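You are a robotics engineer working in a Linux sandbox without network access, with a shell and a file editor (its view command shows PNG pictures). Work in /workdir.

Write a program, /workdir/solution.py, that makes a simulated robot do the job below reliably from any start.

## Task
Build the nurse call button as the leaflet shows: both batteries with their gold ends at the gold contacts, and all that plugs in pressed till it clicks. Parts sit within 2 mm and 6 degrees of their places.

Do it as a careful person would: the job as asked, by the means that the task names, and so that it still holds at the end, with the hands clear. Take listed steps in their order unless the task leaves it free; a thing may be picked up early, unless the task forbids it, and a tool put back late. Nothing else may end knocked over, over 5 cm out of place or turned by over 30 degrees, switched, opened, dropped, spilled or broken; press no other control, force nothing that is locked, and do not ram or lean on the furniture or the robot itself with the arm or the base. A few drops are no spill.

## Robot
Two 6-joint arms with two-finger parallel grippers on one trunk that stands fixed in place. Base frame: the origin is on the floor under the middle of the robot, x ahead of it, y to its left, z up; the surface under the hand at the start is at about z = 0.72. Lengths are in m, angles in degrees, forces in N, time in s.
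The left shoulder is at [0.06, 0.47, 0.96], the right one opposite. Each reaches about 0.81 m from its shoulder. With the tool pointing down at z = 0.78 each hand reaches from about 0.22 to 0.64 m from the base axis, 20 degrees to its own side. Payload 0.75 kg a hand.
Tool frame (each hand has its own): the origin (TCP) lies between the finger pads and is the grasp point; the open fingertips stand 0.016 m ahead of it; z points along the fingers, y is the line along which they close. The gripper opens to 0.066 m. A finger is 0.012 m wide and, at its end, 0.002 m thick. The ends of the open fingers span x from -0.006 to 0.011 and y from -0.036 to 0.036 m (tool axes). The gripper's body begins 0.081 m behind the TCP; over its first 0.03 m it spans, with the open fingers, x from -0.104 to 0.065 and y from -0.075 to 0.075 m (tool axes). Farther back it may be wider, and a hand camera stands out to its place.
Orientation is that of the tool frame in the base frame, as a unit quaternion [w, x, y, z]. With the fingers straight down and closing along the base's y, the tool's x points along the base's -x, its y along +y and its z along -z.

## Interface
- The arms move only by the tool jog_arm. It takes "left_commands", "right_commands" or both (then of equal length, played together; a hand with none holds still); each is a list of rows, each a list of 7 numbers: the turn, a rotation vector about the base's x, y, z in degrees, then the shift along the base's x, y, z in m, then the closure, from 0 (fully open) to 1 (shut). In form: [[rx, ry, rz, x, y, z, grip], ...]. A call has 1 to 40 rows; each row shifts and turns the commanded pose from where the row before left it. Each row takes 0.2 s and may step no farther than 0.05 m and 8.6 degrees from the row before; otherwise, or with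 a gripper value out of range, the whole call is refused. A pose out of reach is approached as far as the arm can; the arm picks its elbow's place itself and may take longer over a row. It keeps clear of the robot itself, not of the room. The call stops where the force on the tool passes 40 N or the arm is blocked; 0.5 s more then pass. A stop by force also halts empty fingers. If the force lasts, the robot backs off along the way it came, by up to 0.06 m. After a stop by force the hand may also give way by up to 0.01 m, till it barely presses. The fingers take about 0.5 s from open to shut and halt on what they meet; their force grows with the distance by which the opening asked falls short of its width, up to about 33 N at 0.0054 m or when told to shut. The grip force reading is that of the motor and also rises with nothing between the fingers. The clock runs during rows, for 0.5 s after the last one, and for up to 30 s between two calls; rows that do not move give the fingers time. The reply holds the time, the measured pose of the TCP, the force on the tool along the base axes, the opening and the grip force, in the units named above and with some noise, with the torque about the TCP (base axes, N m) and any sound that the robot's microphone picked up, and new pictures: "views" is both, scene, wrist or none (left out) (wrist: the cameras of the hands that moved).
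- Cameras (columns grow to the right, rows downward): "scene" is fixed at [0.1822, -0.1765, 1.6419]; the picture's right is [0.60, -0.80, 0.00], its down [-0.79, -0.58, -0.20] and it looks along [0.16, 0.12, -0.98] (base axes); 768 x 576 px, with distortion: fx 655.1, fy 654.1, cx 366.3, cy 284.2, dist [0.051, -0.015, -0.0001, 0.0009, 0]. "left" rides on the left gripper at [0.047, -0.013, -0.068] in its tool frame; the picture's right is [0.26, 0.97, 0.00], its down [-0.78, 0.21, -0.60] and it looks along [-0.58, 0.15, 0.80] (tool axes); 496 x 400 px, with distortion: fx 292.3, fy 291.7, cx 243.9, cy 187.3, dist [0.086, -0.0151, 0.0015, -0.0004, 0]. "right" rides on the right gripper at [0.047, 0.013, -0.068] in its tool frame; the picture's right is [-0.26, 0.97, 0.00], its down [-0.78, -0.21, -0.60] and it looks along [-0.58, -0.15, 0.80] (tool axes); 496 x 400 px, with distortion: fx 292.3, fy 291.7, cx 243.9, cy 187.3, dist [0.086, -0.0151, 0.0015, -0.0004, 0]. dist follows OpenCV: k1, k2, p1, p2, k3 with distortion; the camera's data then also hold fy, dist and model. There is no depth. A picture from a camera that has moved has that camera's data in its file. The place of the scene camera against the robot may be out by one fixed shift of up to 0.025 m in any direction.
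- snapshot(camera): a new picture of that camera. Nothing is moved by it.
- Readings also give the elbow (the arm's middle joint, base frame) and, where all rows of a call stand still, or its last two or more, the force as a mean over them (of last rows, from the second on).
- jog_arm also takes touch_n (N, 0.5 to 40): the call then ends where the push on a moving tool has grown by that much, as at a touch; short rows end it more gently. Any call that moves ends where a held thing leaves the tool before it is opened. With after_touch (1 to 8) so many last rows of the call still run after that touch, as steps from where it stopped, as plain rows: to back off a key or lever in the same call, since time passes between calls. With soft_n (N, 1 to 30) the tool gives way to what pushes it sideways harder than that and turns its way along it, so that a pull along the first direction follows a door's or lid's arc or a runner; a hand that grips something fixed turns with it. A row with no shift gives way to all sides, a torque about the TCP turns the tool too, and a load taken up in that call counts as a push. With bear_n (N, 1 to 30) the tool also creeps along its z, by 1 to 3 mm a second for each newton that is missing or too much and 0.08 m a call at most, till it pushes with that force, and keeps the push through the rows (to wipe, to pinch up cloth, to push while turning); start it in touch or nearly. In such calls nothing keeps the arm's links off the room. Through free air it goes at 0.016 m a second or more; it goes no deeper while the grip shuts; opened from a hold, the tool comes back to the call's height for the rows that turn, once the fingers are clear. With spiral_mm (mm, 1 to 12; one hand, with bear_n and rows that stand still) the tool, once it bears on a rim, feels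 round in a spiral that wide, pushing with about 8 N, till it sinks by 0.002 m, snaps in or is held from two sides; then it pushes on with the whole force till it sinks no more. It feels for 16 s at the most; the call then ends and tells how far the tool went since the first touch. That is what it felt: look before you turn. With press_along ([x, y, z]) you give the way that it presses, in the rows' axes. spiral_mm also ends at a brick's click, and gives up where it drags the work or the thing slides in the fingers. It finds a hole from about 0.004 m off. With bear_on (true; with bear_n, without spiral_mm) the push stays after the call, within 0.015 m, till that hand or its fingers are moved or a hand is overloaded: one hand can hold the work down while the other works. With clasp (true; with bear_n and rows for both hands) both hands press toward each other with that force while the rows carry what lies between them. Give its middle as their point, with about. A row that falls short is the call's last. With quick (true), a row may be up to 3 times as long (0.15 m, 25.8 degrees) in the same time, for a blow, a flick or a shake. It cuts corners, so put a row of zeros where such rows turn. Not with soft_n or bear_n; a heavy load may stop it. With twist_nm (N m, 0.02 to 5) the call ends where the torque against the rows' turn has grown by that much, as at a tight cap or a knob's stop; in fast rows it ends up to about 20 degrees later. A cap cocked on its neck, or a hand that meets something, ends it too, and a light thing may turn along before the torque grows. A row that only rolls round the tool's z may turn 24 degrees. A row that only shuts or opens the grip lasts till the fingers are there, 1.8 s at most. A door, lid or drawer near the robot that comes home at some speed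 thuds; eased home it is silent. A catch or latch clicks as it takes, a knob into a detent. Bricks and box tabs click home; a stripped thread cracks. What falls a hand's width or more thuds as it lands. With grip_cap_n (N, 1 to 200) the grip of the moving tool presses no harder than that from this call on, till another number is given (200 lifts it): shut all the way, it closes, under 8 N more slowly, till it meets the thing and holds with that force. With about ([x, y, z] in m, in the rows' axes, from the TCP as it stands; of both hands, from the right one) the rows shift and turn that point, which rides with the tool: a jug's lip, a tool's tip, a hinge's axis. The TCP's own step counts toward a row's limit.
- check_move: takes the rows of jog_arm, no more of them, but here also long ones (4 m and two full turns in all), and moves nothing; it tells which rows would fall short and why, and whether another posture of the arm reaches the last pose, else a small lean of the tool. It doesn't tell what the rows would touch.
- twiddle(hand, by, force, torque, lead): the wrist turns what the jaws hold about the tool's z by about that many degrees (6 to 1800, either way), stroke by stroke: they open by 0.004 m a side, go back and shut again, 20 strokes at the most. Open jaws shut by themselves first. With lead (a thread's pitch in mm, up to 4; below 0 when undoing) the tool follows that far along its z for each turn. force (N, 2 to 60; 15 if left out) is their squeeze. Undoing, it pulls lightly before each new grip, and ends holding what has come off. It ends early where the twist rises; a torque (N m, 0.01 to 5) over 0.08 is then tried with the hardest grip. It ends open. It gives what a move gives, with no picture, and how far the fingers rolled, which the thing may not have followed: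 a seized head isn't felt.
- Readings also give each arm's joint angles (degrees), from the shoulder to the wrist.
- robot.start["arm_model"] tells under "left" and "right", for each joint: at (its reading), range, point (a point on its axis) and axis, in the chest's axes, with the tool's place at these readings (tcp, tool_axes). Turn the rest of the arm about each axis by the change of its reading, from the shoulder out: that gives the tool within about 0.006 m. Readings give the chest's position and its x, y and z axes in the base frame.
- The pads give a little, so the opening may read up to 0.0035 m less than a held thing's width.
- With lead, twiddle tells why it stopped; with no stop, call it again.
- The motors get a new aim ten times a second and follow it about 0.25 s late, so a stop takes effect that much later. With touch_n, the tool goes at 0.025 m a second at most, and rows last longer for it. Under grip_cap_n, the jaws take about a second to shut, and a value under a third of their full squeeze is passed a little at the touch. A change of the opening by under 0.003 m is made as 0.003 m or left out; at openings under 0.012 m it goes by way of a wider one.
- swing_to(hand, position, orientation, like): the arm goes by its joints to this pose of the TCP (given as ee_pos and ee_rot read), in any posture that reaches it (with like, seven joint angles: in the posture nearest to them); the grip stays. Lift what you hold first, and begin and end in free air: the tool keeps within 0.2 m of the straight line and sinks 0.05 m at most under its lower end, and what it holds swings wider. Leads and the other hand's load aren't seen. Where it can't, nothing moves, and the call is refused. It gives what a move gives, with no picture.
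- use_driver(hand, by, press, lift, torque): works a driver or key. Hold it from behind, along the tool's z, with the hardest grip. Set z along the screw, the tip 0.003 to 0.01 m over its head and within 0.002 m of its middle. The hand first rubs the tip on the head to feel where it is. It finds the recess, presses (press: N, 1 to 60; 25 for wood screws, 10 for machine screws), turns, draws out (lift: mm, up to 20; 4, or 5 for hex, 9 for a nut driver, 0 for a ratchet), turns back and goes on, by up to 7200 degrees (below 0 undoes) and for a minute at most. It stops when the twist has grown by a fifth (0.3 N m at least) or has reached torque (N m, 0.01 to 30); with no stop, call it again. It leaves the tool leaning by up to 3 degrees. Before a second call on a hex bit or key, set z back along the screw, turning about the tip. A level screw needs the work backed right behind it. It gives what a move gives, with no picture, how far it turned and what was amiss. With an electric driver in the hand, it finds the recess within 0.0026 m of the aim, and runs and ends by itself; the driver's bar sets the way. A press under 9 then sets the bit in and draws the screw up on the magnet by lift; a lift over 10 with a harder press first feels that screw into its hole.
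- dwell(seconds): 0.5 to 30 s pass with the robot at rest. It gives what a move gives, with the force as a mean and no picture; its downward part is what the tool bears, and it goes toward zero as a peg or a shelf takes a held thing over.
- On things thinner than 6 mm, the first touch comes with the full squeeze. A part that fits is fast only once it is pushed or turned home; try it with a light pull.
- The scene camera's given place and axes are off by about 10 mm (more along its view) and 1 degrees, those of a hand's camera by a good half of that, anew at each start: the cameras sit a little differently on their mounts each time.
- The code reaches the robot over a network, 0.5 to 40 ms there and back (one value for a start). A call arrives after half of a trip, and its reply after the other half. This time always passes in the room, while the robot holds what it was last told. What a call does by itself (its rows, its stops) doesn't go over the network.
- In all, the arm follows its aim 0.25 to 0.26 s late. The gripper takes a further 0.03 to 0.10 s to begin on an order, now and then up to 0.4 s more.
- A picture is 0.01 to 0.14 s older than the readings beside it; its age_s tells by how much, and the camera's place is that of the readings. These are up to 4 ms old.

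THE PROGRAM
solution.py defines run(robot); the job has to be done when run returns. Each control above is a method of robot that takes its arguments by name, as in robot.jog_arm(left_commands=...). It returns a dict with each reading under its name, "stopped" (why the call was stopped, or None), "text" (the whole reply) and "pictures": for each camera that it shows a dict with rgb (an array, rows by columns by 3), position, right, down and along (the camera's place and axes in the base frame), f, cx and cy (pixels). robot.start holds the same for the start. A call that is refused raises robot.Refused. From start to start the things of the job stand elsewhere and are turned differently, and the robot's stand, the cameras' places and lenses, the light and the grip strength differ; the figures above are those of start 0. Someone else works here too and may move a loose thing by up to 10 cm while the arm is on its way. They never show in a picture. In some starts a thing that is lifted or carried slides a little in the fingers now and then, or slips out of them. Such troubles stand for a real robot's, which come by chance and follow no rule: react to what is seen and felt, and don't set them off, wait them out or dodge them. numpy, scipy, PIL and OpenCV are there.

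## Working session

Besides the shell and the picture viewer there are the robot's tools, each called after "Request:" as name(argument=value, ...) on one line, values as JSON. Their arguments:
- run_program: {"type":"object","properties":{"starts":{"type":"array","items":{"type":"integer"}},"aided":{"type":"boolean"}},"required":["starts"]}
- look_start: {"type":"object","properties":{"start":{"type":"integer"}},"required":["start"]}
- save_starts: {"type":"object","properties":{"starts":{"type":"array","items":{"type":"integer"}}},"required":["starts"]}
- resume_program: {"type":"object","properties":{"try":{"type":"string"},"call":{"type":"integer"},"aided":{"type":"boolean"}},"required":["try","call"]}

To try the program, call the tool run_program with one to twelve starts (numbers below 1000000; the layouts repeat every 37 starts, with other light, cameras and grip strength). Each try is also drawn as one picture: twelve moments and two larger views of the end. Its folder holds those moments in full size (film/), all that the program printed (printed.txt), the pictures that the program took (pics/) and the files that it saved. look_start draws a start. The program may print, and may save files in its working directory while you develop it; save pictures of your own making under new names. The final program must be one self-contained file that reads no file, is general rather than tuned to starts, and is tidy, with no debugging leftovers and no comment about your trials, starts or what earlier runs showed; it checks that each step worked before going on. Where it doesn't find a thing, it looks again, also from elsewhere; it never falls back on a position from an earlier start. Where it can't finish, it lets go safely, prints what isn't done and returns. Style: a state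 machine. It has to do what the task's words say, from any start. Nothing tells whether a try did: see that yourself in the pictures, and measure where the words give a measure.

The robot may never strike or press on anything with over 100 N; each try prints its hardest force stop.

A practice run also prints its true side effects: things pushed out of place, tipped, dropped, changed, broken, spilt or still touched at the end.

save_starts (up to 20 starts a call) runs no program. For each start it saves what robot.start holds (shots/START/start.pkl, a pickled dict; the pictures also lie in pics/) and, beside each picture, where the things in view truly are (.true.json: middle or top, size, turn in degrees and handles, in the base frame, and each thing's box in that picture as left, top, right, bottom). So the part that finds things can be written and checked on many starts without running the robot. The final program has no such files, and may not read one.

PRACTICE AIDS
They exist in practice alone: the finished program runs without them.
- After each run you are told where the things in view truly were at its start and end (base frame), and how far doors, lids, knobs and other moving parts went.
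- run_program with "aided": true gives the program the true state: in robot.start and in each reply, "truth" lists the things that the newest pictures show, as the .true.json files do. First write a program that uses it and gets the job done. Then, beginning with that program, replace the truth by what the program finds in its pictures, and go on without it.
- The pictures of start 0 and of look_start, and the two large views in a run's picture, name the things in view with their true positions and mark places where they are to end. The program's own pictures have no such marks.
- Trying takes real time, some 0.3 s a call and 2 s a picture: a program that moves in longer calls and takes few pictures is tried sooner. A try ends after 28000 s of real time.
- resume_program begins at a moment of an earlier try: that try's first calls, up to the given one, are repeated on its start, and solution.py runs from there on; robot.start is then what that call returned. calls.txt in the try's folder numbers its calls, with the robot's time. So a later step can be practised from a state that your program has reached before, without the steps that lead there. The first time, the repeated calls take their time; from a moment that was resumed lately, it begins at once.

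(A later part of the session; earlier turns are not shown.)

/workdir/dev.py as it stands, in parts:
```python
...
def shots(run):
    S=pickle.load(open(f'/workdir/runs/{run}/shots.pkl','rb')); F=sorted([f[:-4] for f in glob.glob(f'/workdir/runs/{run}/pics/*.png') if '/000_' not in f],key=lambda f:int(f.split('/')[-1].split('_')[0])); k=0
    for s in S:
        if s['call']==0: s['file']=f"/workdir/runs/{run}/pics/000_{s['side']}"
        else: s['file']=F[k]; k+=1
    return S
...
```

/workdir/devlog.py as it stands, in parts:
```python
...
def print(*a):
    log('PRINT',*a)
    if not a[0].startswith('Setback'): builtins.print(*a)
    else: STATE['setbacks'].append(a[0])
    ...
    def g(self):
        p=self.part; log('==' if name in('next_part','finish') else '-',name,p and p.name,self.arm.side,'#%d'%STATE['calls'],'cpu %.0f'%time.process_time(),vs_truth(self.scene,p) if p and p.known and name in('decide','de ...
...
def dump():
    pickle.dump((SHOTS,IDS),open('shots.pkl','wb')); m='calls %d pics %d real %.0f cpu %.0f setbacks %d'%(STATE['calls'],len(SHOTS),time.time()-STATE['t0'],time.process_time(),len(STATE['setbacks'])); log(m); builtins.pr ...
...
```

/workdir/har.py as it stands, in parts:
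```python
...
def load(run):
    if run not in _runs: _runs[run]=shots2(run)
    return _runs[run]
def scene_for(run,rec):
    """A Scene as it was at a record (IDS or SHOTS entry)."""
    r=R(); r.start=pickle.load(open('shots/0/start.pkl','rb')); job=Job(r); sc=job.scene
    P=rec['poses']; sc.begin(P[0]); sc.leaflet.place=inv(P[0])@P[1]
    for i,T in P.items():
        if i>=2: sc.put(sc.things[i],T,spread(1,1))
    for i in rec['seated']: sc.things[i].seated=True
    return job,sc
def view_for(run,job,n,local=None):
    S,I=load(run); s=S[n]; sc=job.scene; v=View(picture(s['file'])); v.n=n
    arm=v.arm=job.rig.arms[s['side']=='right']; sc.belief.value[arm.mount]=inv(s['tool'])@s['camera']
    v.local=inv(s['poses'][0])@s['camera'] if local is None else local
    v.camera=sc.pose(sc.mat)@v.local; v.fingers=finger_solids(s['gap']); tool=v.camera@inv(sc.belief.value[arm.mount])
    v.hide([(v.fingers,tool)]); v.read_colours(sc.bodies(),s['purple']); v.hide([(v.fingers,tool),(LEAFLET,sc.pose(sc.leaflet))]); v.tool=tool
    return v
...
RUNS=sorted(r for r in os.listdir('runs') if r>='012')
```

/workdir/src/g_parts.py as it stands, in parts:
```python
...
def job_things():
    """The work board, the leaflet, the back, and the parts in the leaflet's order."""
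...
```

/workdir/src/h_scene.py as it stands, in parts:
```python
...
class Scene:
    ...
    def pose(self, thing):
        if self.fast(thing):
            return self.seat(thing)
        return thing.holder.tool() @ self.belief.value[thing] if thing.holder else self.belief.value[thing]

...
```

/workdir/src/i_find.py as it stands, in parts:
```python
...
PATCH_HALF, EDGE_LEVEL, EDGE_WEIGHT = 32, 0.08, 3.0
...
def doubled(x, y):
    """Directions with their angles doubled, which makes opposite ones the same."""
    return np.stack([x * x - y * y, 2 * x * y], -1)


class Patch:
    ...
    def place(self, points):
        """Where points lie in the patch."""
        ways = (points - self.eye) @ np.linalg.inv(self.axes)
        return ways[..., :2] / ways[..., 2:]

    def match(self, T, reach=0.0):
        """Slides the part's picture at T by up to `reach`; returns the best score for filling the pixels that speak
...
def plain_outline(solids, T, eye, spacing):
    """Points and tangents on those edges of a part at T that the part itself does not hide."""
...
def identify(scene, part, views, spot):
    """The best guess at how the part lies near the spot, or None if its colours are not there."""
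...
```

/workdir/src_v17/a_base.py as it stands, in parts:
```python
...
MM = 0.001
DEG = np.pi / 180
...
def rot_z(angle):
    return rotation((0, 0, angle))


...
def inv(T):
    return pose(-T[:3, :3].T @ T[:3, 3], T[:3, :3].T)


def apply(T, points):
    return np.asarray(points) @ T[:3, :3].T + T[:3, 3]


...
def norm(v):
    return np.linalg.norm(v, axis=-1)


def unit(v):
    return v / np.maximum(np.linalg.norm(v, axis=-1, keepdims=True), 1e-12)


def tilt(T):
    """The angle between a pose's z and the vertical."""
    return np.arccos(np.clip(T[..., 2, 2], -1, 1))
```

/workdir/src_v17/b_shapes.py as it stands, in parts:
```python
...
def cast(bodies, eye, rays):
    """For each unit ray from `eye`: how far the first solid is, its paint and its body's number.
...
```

View /workdir/v/a.png

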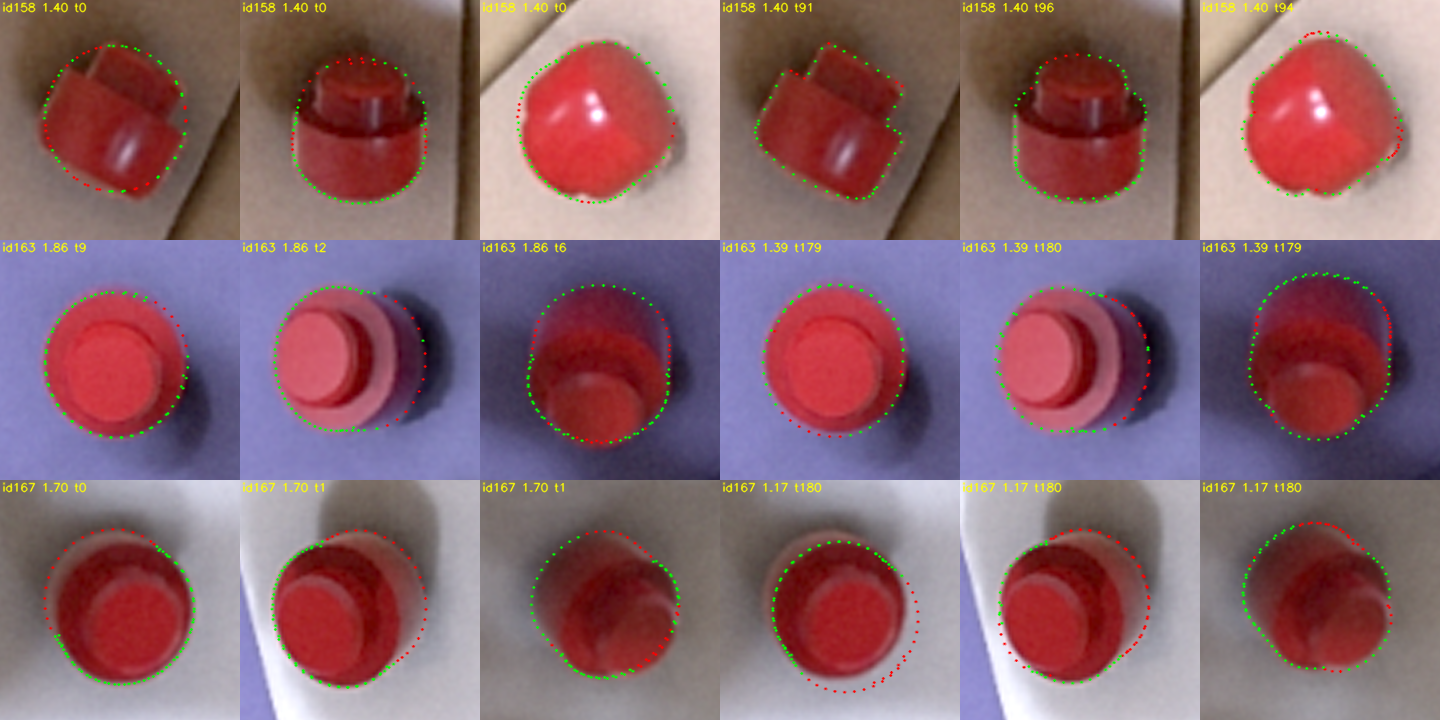

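```bash
cd /workdir && cat t28.py; sed -n '/^class Edges/,$p' src/d_view.py
```

```text
from har import *
import multiprocessing as mp
# re-run identify on logged records: true ones (with errors) and false ones
NM=[t.name for t in job_things()]
def cases():
    out=[]; rng=np.random.default_rng(0)
    for run in [r for r in RUNS if r.startswith(('015','016')) and os.path.exists(f'runs/{r}/shots.pkl')]:
        S,I=load(run); per={}
        for k,r in enumerate(I):
            name=NM[r['part']]
            if r['merit'] is None or name not in r['truth'] or 'back' not in r['truth'] or 2 not in r['poses']: continue
            b=r['truth']['back'][0]; U=pose((*b['centre'][:2],.729),rot_z(b['yaw']*DEG)); M=r['poses'][2]@inv(U)
            t=min(r['truth'][name],key=lambda t:norm(apply(M,t['centre'])-r['spot'])); c=apply(M,t['centre']); d=norm((c-r['spot'])[:2]); rad=job_things()[r['part']].radius if 0 else RAD[r['part']]
            far=norm(apply(inv(r['poses'][0]),c)-r['views'][0][1][:3,3])
            if d<.008+.4*rad:
                odd=t['tilt']>5 and name!='battery' or c[2]<r['poses'][0][2,3]+.003
                kind=('odd' if odd else 'flat')+('3' if len(r['views'])>1 else 'N' if far<.175+rad else 'F')
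            elif d>.03+rad and r['merit']>.45: kind='false'
            else: continue
            per.setdefault((name,kind),[]).append((run,k,name,kind,c,t['tilt']))
        for (name,kind),L in per.items():
            n=5 if kind.startswith('odd') else 6 if kind=='false' else 1
            out+=[L[i] for i in sorted(rng.permutation(len(L))[:n])]
    return out
RAD=[t.radius for t in job_things()]
def work(c):
    run,k,name,kind,true,tl=c; r=load(run)[1][k]; job,sc=scene_for(run,r); p=sc.things[r['part']]
    V=[view_for(run,job,*v) for v in r['views']]; t=time.process_time(); g=identify(sc,p,V,r['spot']); t=time.process_time()-t
    if g is None: return c,None,None,None,t,None
    e=(apply(g.pose,p.centre)-true)/MM; a=tilt(g.pose)/DEG
    da=0 if name=='battery' else abs(a-tl) if name!='radio' or len(V)>1 else min(abs(a%90-tl%90),90-abs(a%90-tl%90))
    return c,g.merit,e,da,t,g.pose
if __name__=='__main__':
    if not os.path.exists('t28c.pkl'): pickle.dump(cases(),open('t28c.pkl','wb'))
    C=pickle.load(open('t28c.pkl','rb')); C=[c for c in C if len(sys.argv)<3 or c[2] in sys.argv[2:]]
    with mp.Pool(2) as P: R_=P.map(work,C,8)
    pickle.dump(R_,open(f't28_{sys.argv[1]}.pkl','wb'))
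    for name in dict.fromkeys(NM):
        line=[]
        for kind in ('flatF','flatN','flat3','oddF','oddN','odd3','false'):
            L=[r for r in R_ if r[0][2:4]==(name,kind)]
            if not L: continue
            m=np.array([-1 if r[1] is None else r[1] for r in L])
            if kind=='false': line.append('false n%d >.5:%d >.85:%d'%(len(L),(m>.5).sum(),(m>.85).sum())); continue
            ok=sum(r[1] is not None and norm(r[2][:2])<3.5 and abs(r[2][2])<4 and r[3]<12 for r in L)
            line.append('%s %d/%d m%.2f,%.2f'%(kind,ok,len(L),*np.percentile(m,(10,50))))
        if line: print(name[:7].ljust(7),' | '.join(line),'%.1fs'%np.mean([r[4] for r in R_ if r[0][2]==name]))
class Edges:
    """Where the targets' outlines should show: points, picture normals and the colour step along each normal."""

    def __init__(self, view, targets, others, spacing):
        eye = view.camera[:3, 3]
        found = [np.zeros((0, 9))]
        for solids, T in targets:
            for number, solid in enumerate(solids):
                if solid.style != MUTE:
                    frame = T @ solid.frame
                    far = max(norm(frame[:3, 3] - eye), 0.07)
                    p, t = outline(solid, apply(inv(T), eye), spacing * far / view.focal[0])
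                    found.append(np.c_[apply(frame, p * solid.half), unit(t * solid.half) @ frame[:3, :3].T,
                                       np.tile((solid.paint, solid.style, number), (len(p), 1))])
        found = np.vstack(found)
        found = found[view.shows(view.project(found[:, :3]), 4) & ((found[:, :3] - eye) @ view.camera[:3, 2] > 0.02)]
        X, tangent, (own, style, number) = found[:, :3], found[:, 3:6], found[:, 6:].astype(int).T
        ray, far = unit(X - eye), norm(X - eye)
        across = unit(np.cross(ray, tangent)) / view.focal[0] * np.where(style == DRAWN, 2, 1.2)[:, None]
        depth, paint, _ = cast(targets + others, eye, unit(np.vstack([ray - across, ray + across])))
        depth, paint = depth.reshape(2, -1), paint.reshape(2, -1)
        keep = (depth.max(0) > far - np.where(style == HOLLOW, 9, 1.5) * MM) & (depth.min(0) < far + 4 * MM)
        keep &= (paint >= 0).all(0) & (norm(np.cross(ray, tangent)) > 0.25)
        keep &= np.where(style == DRAWN, paint[0] == paint[1],
                         (paint == own).any(0) & ((paint[0] != paint[1]) | (style == SHINY)))
        step = LOG_COLOUR[np.where(style == DRAWN, own, paint[1])] - LOG_COLOUR[paint[0]]
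        outward = np.where(style == DRAWN, 0, np.sign(depth[1].clip(0, 9) - depth[0].clip(0, 9)))
        self.points, self.step, self.style, self.solid = X[keep], step[keep], style[keep], number[keep]
        self.outward = (outward * (paint[0] != paint[1]))[keep]
        self.pixels = view.project(self.points)
        normal = unit(view.project(self.points + 1e-4 * tangent[keep]) - self.pixels)[:, ::-1] * (1, -1)
        beside = view.project(self.points + 0.1 * across[keep]) - self.pixels
        self.normals = normal * np.sign((normal * beside).sum(1))[:, None]

    def search(self, view, reach):
        """Looks along each normal for the expected step or line; returns its offset in pixels and its strength."""
        k = 2 if reach <= 6 else 1
        offsets = np.arange(-reach - 3, reach + 3.01, 1 / k)
        line = self.pixels[:, None] + offsets[:, None] * self.normals[:, None]
        drawn, shiny = (self.style == DRAWN)[:, None], (self.style == SHINY)[:, None]
        side = (self.normals[:, ::-1] * (1, -1) * np.where(shiny, 1.5, 0.7))[:, None]
        strips = np.array([view.sample(line + side * step) for step in range(-2, 3)])
        profile = strips.mean(0)
        logs = np.log(profile + 12)
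        weight = self.step - 0.6 * self.step.mean(1, keepdims=True)
        weight /= np.maximum((weight * self.step).sum(1, keepdims=True), 0.04)
        level = (logs * weight[:, None]).sum(2)
        ridge = level - np.maximum(np.roll(level, 2 * k, 1), np.roll(level, -2 * k, 1))
        rise = np.where(drawn, ridge, np.roll(level, -k, 1) - np.roll(level, k, 1))
        along = norm(np.log((strips[3] + strips[4] + 24) / (strips[0] + strips[1] + 24)))
        contrast = 2.4 * norm(np.roll(logs, -k, 1) - np.roll(logs, k, 1)) - 1.2 * along - 0.03
        rise = np.where(shiny, np.minimum(contrast, 0.8), np.minimum(rise, 1.5))
        rise[~view.shows(line, 0) | (np.abs(offsets) > reach)] = 0
        best = np.argmax(rise * (1 - 0.5 * (offsets / (reach + 1)) ** 2), 1)
        best = np.clip(best, 3 * k, len(offsets) - 1 - 3 * k)
        rows = np.arange(len(best))
        near = best[:, None] + np.arange(-2 * k, 2 * k + 1)
        colours = profile[rows[:, None], near]
        slope = (np.diff(colours, axis=1) * unit(colours[:, -1] - colours[:, 0])[:, None]).sum(2)
        bright = (colours[:, 1:] + colours[:, :-1]).sum(2)
        peak = np.where(drawn, bright - bright.min(1, keepdims=True), slope)
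        peak = np.maximum(peak - 0.4 * peak.max(1, keepdims=True), 0) + 1e-9
        return (peak * (offsets[near][:, 1:] - 0.5 / k)).sum(1) / peak.sum(1), rise[rows, best]


class Fit:
    """A fitted frame and what the picture alone says of it, rated by how strong the edge is at each expected point
    and by how many pixels it misses that point."""

    def __init__(self, frame, information=np.zeros((6, 6)), strengths=np.zeros(0), misses=np.zeros(0)):
        self.frame, self.information = frame, information
        self.agreement = (np.clip((strengths - 0.08) / 0.15, 0, 1) * (2.5 * np.exp(-(misses / 1.2) ** 2) - 1) - 0.5).sum()
        strengths = strengths * (np.abs(misses) < 1.2)
        self.found, self.expected = int((strengths > 0.15).sum()), len(strengths)
        self.support = self.found / max(self.expected, 1)
        self.merit = np.minimum(strengths, 0.7).sum() * self.support + 1e-6 * self.expected


def fit(view, solids, others, frame, prior, reaches=(5, 3, 2), spacing=3.0, start=None):
    """Moves the solids' frame until their edges meet the picture's.

    `prior` is the information matrix that ties the frame to where it was; the search begins at `start`. A seventh
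    unknown takes up how much blur swells or shrinks the whole outline.
    """
    current = frame if start is None else start
    tie = np.diag(np.full(7, 1 / 0.2 ** 2))
    tie[:6, :6] = prior
    for reach in reaches:
        edges = Edges(view, [(solids, current)], others, spacing)
        X = edges.points
        if len(X) < 8:
            return Fit(current)
        offset, strength = edges.search(view, reach)
        pull = ((view.project(X + 1e-5 * np.eye(3)[:, None]) - edges.pixels) * edges.normals).sum(2).T / 1e-5
        J = np.c_[pull, np.cross(X - current[:3, 3], pull), edges.outward]
        trust = np.clip((strength - 0.08) / 0.25, 0, 1) / (0.5 ** 2 * max(1, len(X) / 40))
        away, change = np.r_[gap(current, frame), 0], np.zeros(7)
        for scale in np.geomspace(reach * 1.2, max(0.8, reach * 0.25), 6):
            weight = trust / (1 + ((offset - J @ change) / scale) ** 2) ** 2
            H = (J.T * weight) @ J
            change = np.linalg.solve(H + tie, J.T @ (weight * offset) - tie @ away)
        current = nudge(current, change[:6])
    information = H[:6, :6] - np.outer(H[6, :6], H[6, :6]) / (H[6, 6] + tie[6, 6])
    return Fit(current, information, strength, offset - J @ change)


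def spread(shift, turn):
    """The covariance of independent errors: shifts in mm and turns in degrees, one or three of each."""
    return np.diag(np.r_[np.ones(3) * shift * MM, np.ones(3) * turn * DEG] ** 2)


def tints(rgb):
    """Each pixel's brightness, red against green, and blue against yellow, as logarithms."""
    mix = np.array([[1 / 3, 1 / 3, 1 / 3], [1, -1, 0], [-0.5, -0.5, 1]], np.float32)
    return np.log(cv2.GaussianBlur(rgb, (0, 0), 0.8) + 4) @ mix.T
```

```bash
cd /workdir && cat > t39.py <<'E'
from har import *
import multiprocessing as mp
NM=[t.name for t in job_things()]; RAD=[t.radius for t in job_things()]
def cases():
    out=[]; rng=np.random.default_rng(0)
    for run in [r for r in RUNS if r>='013' and os.path.exists(f'runs/{r}/shots.pkl')]:
        try: S,I=load(run)
        except Exception: continue
        per={}
        for k,r in enumerate(I):
            name=NM[r['part']]
            if name not in('lens','key','lamp','buzzer','switch') or r['merit'] is None or name not in r['truth'] or 'back' not in r['truth'] or 2 not in r['poses']: continue
            b=r['truth']['back'][0]; U=pose((*b['centre'][:2],.729),rot_z(b['yaw']*DEG)); M=r['poses'][2]@inv(U)
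            t=r['truth'][name][0]; c=apply(M,t['centre']); d=norm((c-r['spot'])[:2]); rad=RAD[r['part']]
            far=norm(apply(inv(r['poses'][0]),c)-r['views'][0][1][:3,3])
            if d>.008+.4*rad or far>.19+rad: continue
            per.setdefault((name,round(t['tilt']/30),len(r['views'])),[]).append((run,k,name,c,t['tilt']))
        for (name,tl,nv),L in per.items():
            n=(6 if tl else 3 if nv>1 else 1 if name in('lens','key','lamp') or rng.random()<.3 else 0)
            out+=[L[i] for i in sorted(rng.permutation(len(L))[:n])]
    return out
def feats(patch,T):
    part=patch.part; paint=cast([(part.solids,T)],patch.eye,patch.rays)[1]; covered=(paint>=0)&patch.free; tm=np.zeros_like(patch.layers)
    tm.reshape(len(paint),-1)[covered,:-2]=(paint[covered,None]==part.paints)*2/(covered.sum()+patch.mass+20)
    points,tang=plain_outline(part.solids,T,patch.eye,1.5*patch.pitch); pl=patch.place(points); c,r=np.clip(np.rint(pl).astype(int)+PATCH_HALF,0,2*PATCH_HALF).T
    inner=cv2.erode((paint>=0).reshape(tm.shape[:2]).astype(np.uint8),np.ones((5,5),np.uint8))[r,c]>0
    D=-doubled(*unit(patch.place(points+MM*tang)-pl).T); ring=2*np.pi*part.radius/patch.pitch/1.5; n=3; P=np.pad(patch.layers,((n,n),(n,n),(0,0))); out=[cv2.matchTemplate(P,tm,cv2.TM_CCORR)]
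    for sel in (~inner,inner):
        t=np.zeros_like(tm); np.add.at(t[...,-2:],(r[sel],c[sel]),D[sel]/ring); out.append(cv2.matchTemplate(P,t,cv2.TM_CCORR))
    return np.array(out),(~inner).sum()/ring,inner.sum()/ring
def work(c):
    run,k,name,true,tl=c; r=load(run)[1][k]; job,sc=scene_for(run,r); p=sc.things[r['part']]
    V=[view_for(run,job,*v) for v in r['views']]; g=identify(sc,p,V,r['spot']); out=[]
    for ch in (g.chosen if g else []):
        F=[]
        for patch,T in zip(ch.patches,ch.poses): F.append((patch.match(T)[0],*feats(patch,T)))
        out.append(dict(merit=ch.merit,odd=ch.oddness,sure=ch.sure,tilt=tilt(ch.pose)/DEG,err=(apply(ch.pose,p.centre)-true)/MM,F=F))
    return c,out
if __name__=='__main__':
    C=cases(); print(len(C))
    with mp.Pool(2) as P: R_=P.map(work,C,8)
    pickle.dump(R_,open('t39.pkl','wb'))
E
export OMP_NUM_THREADS=1 OPENBLAS_NUM_THREADS=1; time python t39.py
```

```text
255
Still running in the background as job /tmp/bash_jobs.1000/280e7982383d (pid 9161).
```

```bash
cd /workdir && sed -n '129,131p' runs/029_start32/calls.txt | cut -c1-400; ls runs/029_start32; awk '$1>=1110 && $1<=1235' runs/029_start15/log.txt | grep -E "settle|plan [lrh]" | cut -c1-120; python - <<'E'
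import pickle,numpy as np
np.set_printoptions(precision=1,suppress=True)
for run,vs in (('029_start32',(33,36,39,41)),('029_start15',(141,144,147)),('029_start12',(200,203))):
    S,I=pickle.load(open(f'/workdir/runs/{run}/shots.pkl','rb'))
    for v in vs: print(run,v,S[v]['side'],np.degrees(S[v]['joints']))
r=pickle.load(open('/workdir/shots/0/start.pkl','rb')); print(r['arm_model']['left']['range'])
E
```

```text
129 281.6 s snapshot
130 282.9 s jog_arm
131 283.9 s jog_arm
calls.txt
film
film.png
log.txt
pics
printed.txt
shots.pkl
solution.py
1111    plan lw36:9>9 cost 1.1 0.1s
1136    settle [ 1.1 -0.6 -4.1] -> [ 0.2 -1.8  1.5] [-0.2  0.9 -0.1] 8
1142    settle [ 2.4 -1.9  3.2] -> [-1.2 -2.9  1.4] [-0.2  0.5 -0.1] 5
1155    plan lw36:9>9 cost 1.1 0.1s
1178    settle [-0.8  1.4 -4.2] -> [ 0.9 -1.6  2.9] [0.8 0.4 0.2] 8
1184    settle [ 1.9 -3.1  4.7] -> [ 1.9 -4.2  4.4] [-0.2  0.2 -0. ] 5
1191    plan lw36:8>9 cost 1.4 0.1s
1200    settle [ 0.1  0.1 -2. ] -> [ 0.4 -0.5  1.3] [0.6 0.5 0.1] 2
1206    settle [ 1.5 -0.9  2.7] -> [ 1.9 -2.5  3.1] [ 0.1  0.2 -0. ] 5
1210    plan lw36:9>9 cost 1.5 0.1s
1225    settle [ 3.3 -1.8 -2.3] -> [ 0.8 -0.3 -1.5] [-0.6 -0.2  0.2] 6
1230    settle [ 2.1 -2.6  3.6] -> [ 0.7 -0.5 -0.3] [ 0.2 -0.1 -0.5] 4
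1234    plan held>9 cost 0.6 0.1s
029_start32 33 left [-41.7  59.1  52.5   4.1  42.8 163.4]
029_start32 36 left [-42.3  58.8  53.5   4.5  42.  163.1]
029_start32 39 left [-42.   59.3  51.8   3.7  43.2 164.4]
029_start32 41 left [-42.2  59.1  53.9   4.8  41.  163.3]
029_start15 141 left [-59.2  54.8  58.6   7.6  60.9 118.5]
029_start15 144 left [-58.6  53.9  61.    6.3  58.7 134.2]
029_start15 147 left [-57.6  54.3  60.    3.9  58.9 -29.1]
029_start12 200 right [  50.2   50.8   60.1   -5.9   58.6 -136.9]
029_start12 203 right [  50.8   50.5   63.6   -7.3   53.8 -133.8]
[[-175.0, 175.0], [-104.0, 70.0], [0.0, 0.0], [2.0, 178.0], [-175.0, 175.0], [-105.0, 126.0], [-175.0, 175.0]]
```

```bash
cd /workdir && cat /tmp/bash_jobs.1000/280e7982383d/stdout | tail -5; cat /tmp/bash_jobs.1000/280e7982383d/stderr | tail -5; wc src/*.py; cat t39.py; cat src/a_base.py src/b_shapes.py
```

```text
255

real	11m0.352s
user	19m56.870s
sys	0m2.478s
    76    201   1546 src/a_base.py
   174   1173   8624 src/b_shapes.py
    89    779   5052 src/c_models.py
   204   1610  12478 src/d_view.py
    62    330   2687 src/e_belief.py
   256   1653  13076 src/f_arm.py
    91    797   5635 src/g_parts.py
   145    815   7178 src/h_scene.py
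   281   1991  15793 src/i_find.py
   307   2149  16168 src/j_plan.py
   430   2307  20371 src/k_job.py
  2115  13805 108608 total
from har import *
import multiprocessing as mp
NM=[t.name for t in job_things()]; RAD=[t.radius for t in job_things()]
def cases():
    out=[]; rng=np.random.default_rng(0)
    for run in [r for r in RUNS if r>='013' and os.path.exists(f'runs/{r}/shots.pkl')]:
        try: S,I=load(run)
        except Exception: continue
        per={}
        for k,r in enumerate(I):
            name=NM[r['part']]
            if name not in('lens','key','lamp','buzzer','switch') or r['merit'] is None or name not in r['truth'] or 'back' not in r['truth'] or 2 not in r['poses']: continue
            b=r['truth']['back'][0]; U=pose((*b['centre'][:2],.729),rot_z(b['yaw']*DEG)); M=r['poses'][2]@inv(U)
            t=r['truth'][name][0]; c=apply(M,t['centre']); d=norm((c-r['spot'])[:2]); rad=RAD[r['part']]
            far=norm(apply(inv(r['poses'][0]),c)-r['views'][0][1][:3,3])
            if d>.008+.4*rad or far>.19+rad: continue
            per.setdefault((name,round(t['tilt']/30),len(r['views'])),[]).append((run,k,name,c,t['tilt']))
        for (name,tl,nv),L in per.items():
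            n=(6 if tl else 3 if nv>1 else 1 if name in('lens','key','lamp') or rng.random()<.3 else 0)
            out+=[L[i] for i in sorted(rng.permutation(len(L))[:n])]
    return out
def feats(patch,T):
    part=patch.part; paint=cast([(part.solids,T)],patch.eye,patch.rays)[1]; covered=(paint>=0)&patch.free; tm=np.zeros_like(patch.layers)
    tm.reshape(len(paint),-1)[covered,:-2]=(paint[covered,None]==part.paints)*2/(covered.sum()+patch.mass+20)
    points,tang=plain_outline(part.solids,T,patch.eye,1.5*patch.pitch); pl=patch.place(points); c,r=np.clip(np.rint(pl).astype(int)+PATCH_HALF,0,2*PATCH_HALF).T
    inner=cv2.erode((paint>=0).reshape(tm.shape[:2]).astype(np.uint8),np.ones((5,5),np.uint8))[r,c]>0
    D=-doubled(*unit(patch.place(points+MM*tang)-pl).T); ring=2*np.pi*part.radius/patch.pitch/1.5; n=3; P=np.pad(patch.layers,((n,n),(n,n),(0,0))); out=[cv2.matchTemplate(P,tm,cv2.TM_CCORR)]
    for sel in (~inner,inner):
        t=np.zeros_like(tm); np.add.at(t[...,-2:],(r[sel],c[sel]),D[sel]/ring); out.append(cv2.matchTemplate(P,t,cv2.TM_CCORR))
    return np.array(out),(~inner).sum()/ring,inner.sum()/ring
def work(c):
    run,k,name,true,tl=c; r=load(run)[1][k]; job,sc=scene_for(run,r); p=sc.things[r['part']]
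    V=[view_for(run,job,*v) for v in r['views']]; g=identify(sc,p,V,r['spot']); out=[]
    for ch in (g.chosen if g else []):
        F=[]
        for patch,T in zip(ch.patches,ch.poses): F.append((patch.match(T)[0],*feats(patch,T)))
        out.append(dict(merit=ch.merit,odd=ch.oddness,sure=ch.sure,tilt=tilt(ch.pose)/DEG,err=(apply(ch.pose,p.centre)-true)/MM,F=F))
    return c,out
if __name__=='__main__':
    C=cases(); print(len(C))
    with mp.Pool(2) as P: R_=P.map(work,C,8)
    pickle.dump(R_,open('t39.pkl','wb'))
import copy
import functools
import itertools

import cv2
import numpy as np
from scipy.spatial.transform import Rotation

MM = 0.001
DEG = np.pi / 180
UP = np.array([0.0, 0.0, 1.0])


# ---------------------------------------------------------------- poses (4 x 4 matrices)

def pose(place=(0, 0, 0), turn=None):
    T = np.eye(4)
    T[:3, 3] = place
    if turn is not None:
        T[:3, :3] = turn
    return T


def rotation(vector):
    return cv2.Rodrigues(np.asarray(vector, float))[0]


def rot_x(angle):
    return rotation((angle, 0, 0))


def rot_y(angle):
    return rotation((0, angle, 0))


def rot_z(angle):
    return rotation((0, 0, angle))


def rotvec(R):
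    return Rotation.from_matrix(R[:3, :3]).as_rotvec()


def inv(T):
    return pose(-T[:3, :3].T @ T[:3, 3], T[:3, :3].T)


def apply(T, points):
    return np.asarray(points) @ T[:3, :3].T + T[:3, 3]


def nudge(T, step):
    """T shifted by step[:3] and turned about its own origin by step[3:], in the outer frame's axes."""
    return pose(T[:3, 3] + step[:3], rotation(step[3:]) @ T[:3, :3])


def raised(T, height):
    return pose(T[:3, 3] + UP * height, T[:3, :3])


def gap(A, B):
    """The step that nudges B onto A."""
    return np.r_[A[:3, 3] - B[:3, 3], rotvec(A[:3, :3] @ B[:3, :3].T)]


def norm(v):
    return np.linalg.norm(v, axis=-1)


def unit(v):
    return v / np.maximum(np.linalg.norm(v, axis=-1, keepdims=True), 1e-12)


def tilt(T):
    """The angle between a pose's z and the vertical."""
    return np.arccos(np.clip(T[..., 2, 2], -1, 1))


# ---------------------------------------------------------------- shapes

# Each paint's usual colour, then its tints against the work board's: the least and most brightness, red against
# green with its spread, blue against yellow with its spread.
COLOURS = {
    "purple": ((84, 78, 142), (-1.3, 0.6, 0.00, 0.045, 0.00, 0.07)),
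    "table": ((160, 130, 118), (-1.2, 1.0, 0.10, 0.035, -0.63, 0.07)),
    "white": ((165, 166, 182), (-0.4, 1.4, -0.04, 0.05, -0.35, 0.10)),
    "cream": ((160, 155, 145), (-0.5, 1.2, -0.02, 0.06, -0.48, 0.11)),
    "grey": ((95, 95, 104), (-1.2, 1.5, -0.03, 0.06, -0.38, 0.12)),
    "black": ((26, 26, 33), (-4.0, -0.7, -0.05, 0.07, -0.28, 0.11)),
    "glossy": ((26, 26, 33), (-4.0, 0.1, -0.05, 0.07, -0.28, 0.11)),
    "hole": ((30, 30, 45), (-4.0, -0.3, -0.03, 0.30, -0.30, 0.30)),
    "green": ((22, 92, 60), (-1.5, 0.5, -0.95, 0.28, -0.29, 0.15)),
    "gold": ((125, 92, 22), (-1.3, 0.9, 0.24, 0.10, -1.50, 0.30)),
    "blue": ((22, 50, 140), (-1.6, 0.5, -0.45, 0.18, 0.58, 0.22)),
    "red": ((140, 20, 28), (-1.9, 0.3, 1.45, 0.40, -1.10, 0.32)),
    "orange": ((175, 78, 18), (-1.4, 0.5, 0.67, 0.14, -1.85, 0.42)),
}
PAINT = {name: k for k, name in enumerate(COLOURS)}
LOG_COLOUR = np.log(np.array([colour for colour, _ in COLOURS.values()]) + 12)
TINTS = np.array([tint for _, tint in COLOURS.values()], np.float32)
BOX, CYLINDER, BALL = range(3)
PLAIN, MUTE, DRAWN, HOLLOW, SHINY = range(5)
CUBE = np.array([(x, y, z) for x in (-1, 1) for y in (-1, 1) for z in (-1, 1)], float)
FACES = [np.flatnonzero(CUBE[:, axis] == side) for axis in range(3) for side in (-1, 1)]
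EDGES = [(*np.intersect1d(FACES[f], FACES[g]), f, g) for f in range(6) for g in range(f // 2 * 2 + 2, 6)]


class Solid:
    """A box (tapered if `corners` are given), an upright cylinder or an ellipsoid, given in mm.

    The style tells how it shows: PLAIN by its outline, MUTE too faintly to be tracked, DRAWN as a thin printed
    line, HOLLOW as the dark opening of a hole, SHINY by the edges of its broad faces, with any contrast.
    """

    def __init__(self, kind, colour, centre, size, style=PLAIN, turn=None, corners=CUBE):
        self.kind, self.paint, self.style, self.corners = kind, PAINT[colour], style, corners
        self.frame = pose(np.array(centre) * MM, turn)
        self.half = np.array(size) * MM / 2
        faces = np.array([corners[face] for face in {BOX: FACES, CYLINDER: FACES[4:], BALL: FACES[4:]}[kind]])
        normals = unit(np.cross(faces[:, 1] - faces[:, 0], faces[:, 2] - faces[:, 0]))
        self.normals = normals * np.sign((normals * (faces[:, 0] - corners.mean(0))).sum(1))[:, None]
        self.levels = (self.normals * faces[:, 0]).sum(1)


def box(colour, x, y, z, length, width, style=PLAIN):
    return Solid(BOX, colour, (x, y, (z[0] + z[1]) / 2), (length, width, z[1] - z[0]), style)


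def disc(colour, x, y, z, diameter, style=PLAIN):
    return Solid(CYLINDER, colour, (x, y, (z[0] + z[1]) / 2), (diameter, diameter, z[1] - z[0]), style)


def dome(colour, z, height, diameter):
    return Solid(BALL, colour, (0, 0, z), (diameter, diameter, 2 * height))


def wedge(colour, corners, style=PLAIN):
    low, high = corners.min(0), corners.max(0)
    return Solid(BOX, colour, (low + high) / 2, high - low, style, corners=(2 * corners - low - high) / (high - low))


def outline(solid, eye, spacing):
    """Points and tangents, in the solid's unit coordinates, on the edges and limbs that `eye` may see."""
    eye = apply(inv(solid.frame), eye) / solid.half
    front = solid.normals @ eye > solid.levels
    points, tangents = [np.zeros((0, 3))], [np.zeros((0, 3))]

    def steps(length):
        n = int(np.clip(length / spacing, 1, 60))
        return (np.arange(n)[:, None] + 0.5) / n

    def add_line(start, way):
        length = norm(way * solid.half)
        if length > 1.2 * MM:
            points.append(start + steps(length) * way)
            tangents.append(np.broadcast_to(way, points[-1].shape))

    if solid.kind == BOX:
        broad = solid.normals @ unit(eye * solid.half) > 0.4
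        for a, b, f, g in EDGES:
            if broad[f] or broad[g] if solid.style == SHINY else front[f] != front[g]:
                add_line(solid.corners[a], solid.corners[b] - solid.corners[a])
        return np.vstack(points), np.vstack(tangents)
    angle = 2 * np.pi * steps(max(2 * np.pi * solid.half[0], 10 * spacing))
    ring, rim = np.c_[np.cos(angle), np.sin(angle), 0 * angle], np.c_[-np.sin(angle), np.cos(angle), 0 * angle]
    if solid.kind == BALL:
        far = norm(eye)
        side = unit(np.cross(eye, np.eye(3)[np.argmin(np.abs(eye))]))
        plane = np.array([side, np.cross(eye / far, side), eye / far])
        return ring @ plane * np.sqrt(1 - far ** -2) + eye / far ** 2, rim @ plane
    for end, seen in zip((-1, 1), front):
        keep = ((ring @ eye > 1) != seen) != (solid.style == HOLLOW)
        points.append(ring[keep] + end * UP)
        tangents.append(rim[keep])
    far = norm(eye[:2])
    if far > 1 and solid.style != HOLLOW:
        for a in np.arctan2(eye[1], eye[0]) + np.array([-1, 1]) * np.arccos(1 / far):
            add_line(np.array([np.cos(a), np.sin(a), -1]), 2 * UP)
    return np.vstack(points), np.vstack(tangents)


def cast(bodies, eye, rays):
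    """For each unit ray from `eye`: how far the first solid is, its paint and its body's number.

    A body is a list of solids with a pose.
    """
    depth = np.full(len(rays), np.inf)
    paint, owner = np.full(len(rays), -1), np.full(len(rays), -1)
    for number, (solids, T) in enumerate(bodies):
        for solid in solids:
            frame = T @ solid.frame
            to_centre = frame[:3, 3] - eye
            near = np.flatnonzero(to_centre @ to_centre - (rays @ to_centre) ** 2 < solid.half @ solid.half)
            if solid.style == DRAWN or not len(near):
                continue
            o = -to_centre @ frame[:3, :3] / solid.half
            d = rays[near] @ frame[:3, :3] / solid.half + 1e-9
            slope = solid.normals @ d.T
            meet = (solid.levels - solid.normals @ o)[:, None] / slope
            enter, leave = np.where(slope < 0, meet, 0).max(0), np.where(slope > 0, meet, np.inf).min(0)
            if solid.kind != BOX:
                o, d = o[:solid.kind + 1], d[:, :solid.kind + 1]
                a, b = (d * d).sum(1), d @ o
                root = np.sqrt(np.maximum(b * b - a * (o @ o - 1), 0))
                first, last = (-b - root) / a, (-b + root) / a
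                if solid.style == HOLLOW:
                    leave = np.where((first < enter) & (last > leave), leave, 0)
                else:
                    enter, leave = np.maximum(enter, first), np.minimum(leave, last)
            hit = (enter < leave) & (enter < depth[near])
            depth[near[hit]], paint[near[hit]], owner[near[hit]] = enter[hit], solid.paint, number
    return depth, paint, owner


def distances(bodies, points, within=0.02):
    """How far each point is from the bodies, negative inside; exact up to `within`."""
    result = np.full(len(points), within)
    low, high = points.min(0) - within, points.max(0) + within
    for solids, T in bodies:
        for solid in solids:
            frame = T @ solid.frame
            extent = np.abs(frame[:3, :3]) @ solid.half
            if solid.style in (DRAWN, HOLLOW) or (frame[:3, 3] + extent < low).any() or (frame[:3, 3] - extent > high).any():
                continue
            p = np.abs((points - frame[:3, 3]) @ frame[:3, :3])
            if solid.kind == BALL:
                far = norm(p / solid.half)
                result = np.minimum(result, (far - 1) * far / np.maximum(norm(p / solid.half ** 2), 1e-9))
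                continue
            out = p - solid.half if solid.kind == BOX else np.c_[norm(p[:, :2]), p[:, 2]] - solid.half[1:]
            result = np.minimum(result, norm(np.maximum(out, 0)) + np.minimum(out.max(1), 0))
    return result


def skin(solids, spacing):
    """Points spread over the solids' surfaces."""
    points = []
    for solid in solids:
        if solid.style in (DRAWN, HOLLOW):
            continue
        grid = np.meshgrid(*[np.linspace(-1, 1, int(2 * half / spacing) + 2) for half in solid.half])
        p = np.stack(grid, -1).reshape(-1, 3)
        p = p[np.abs(p).max(1) == 1]
        if solid.kind == BOX:
            p = ((1 + p[:, None] * CUBE) / 2).prod(2) @ solid.corners
        else:
            bent = p[:, :solid.kind + 1]
            bent[:] = unit(bent) * np.abs(bent).max(1, keepdims=True)
        points.append(apply(solid.frame, p * solid.half))
    return np.vstack(points)
```

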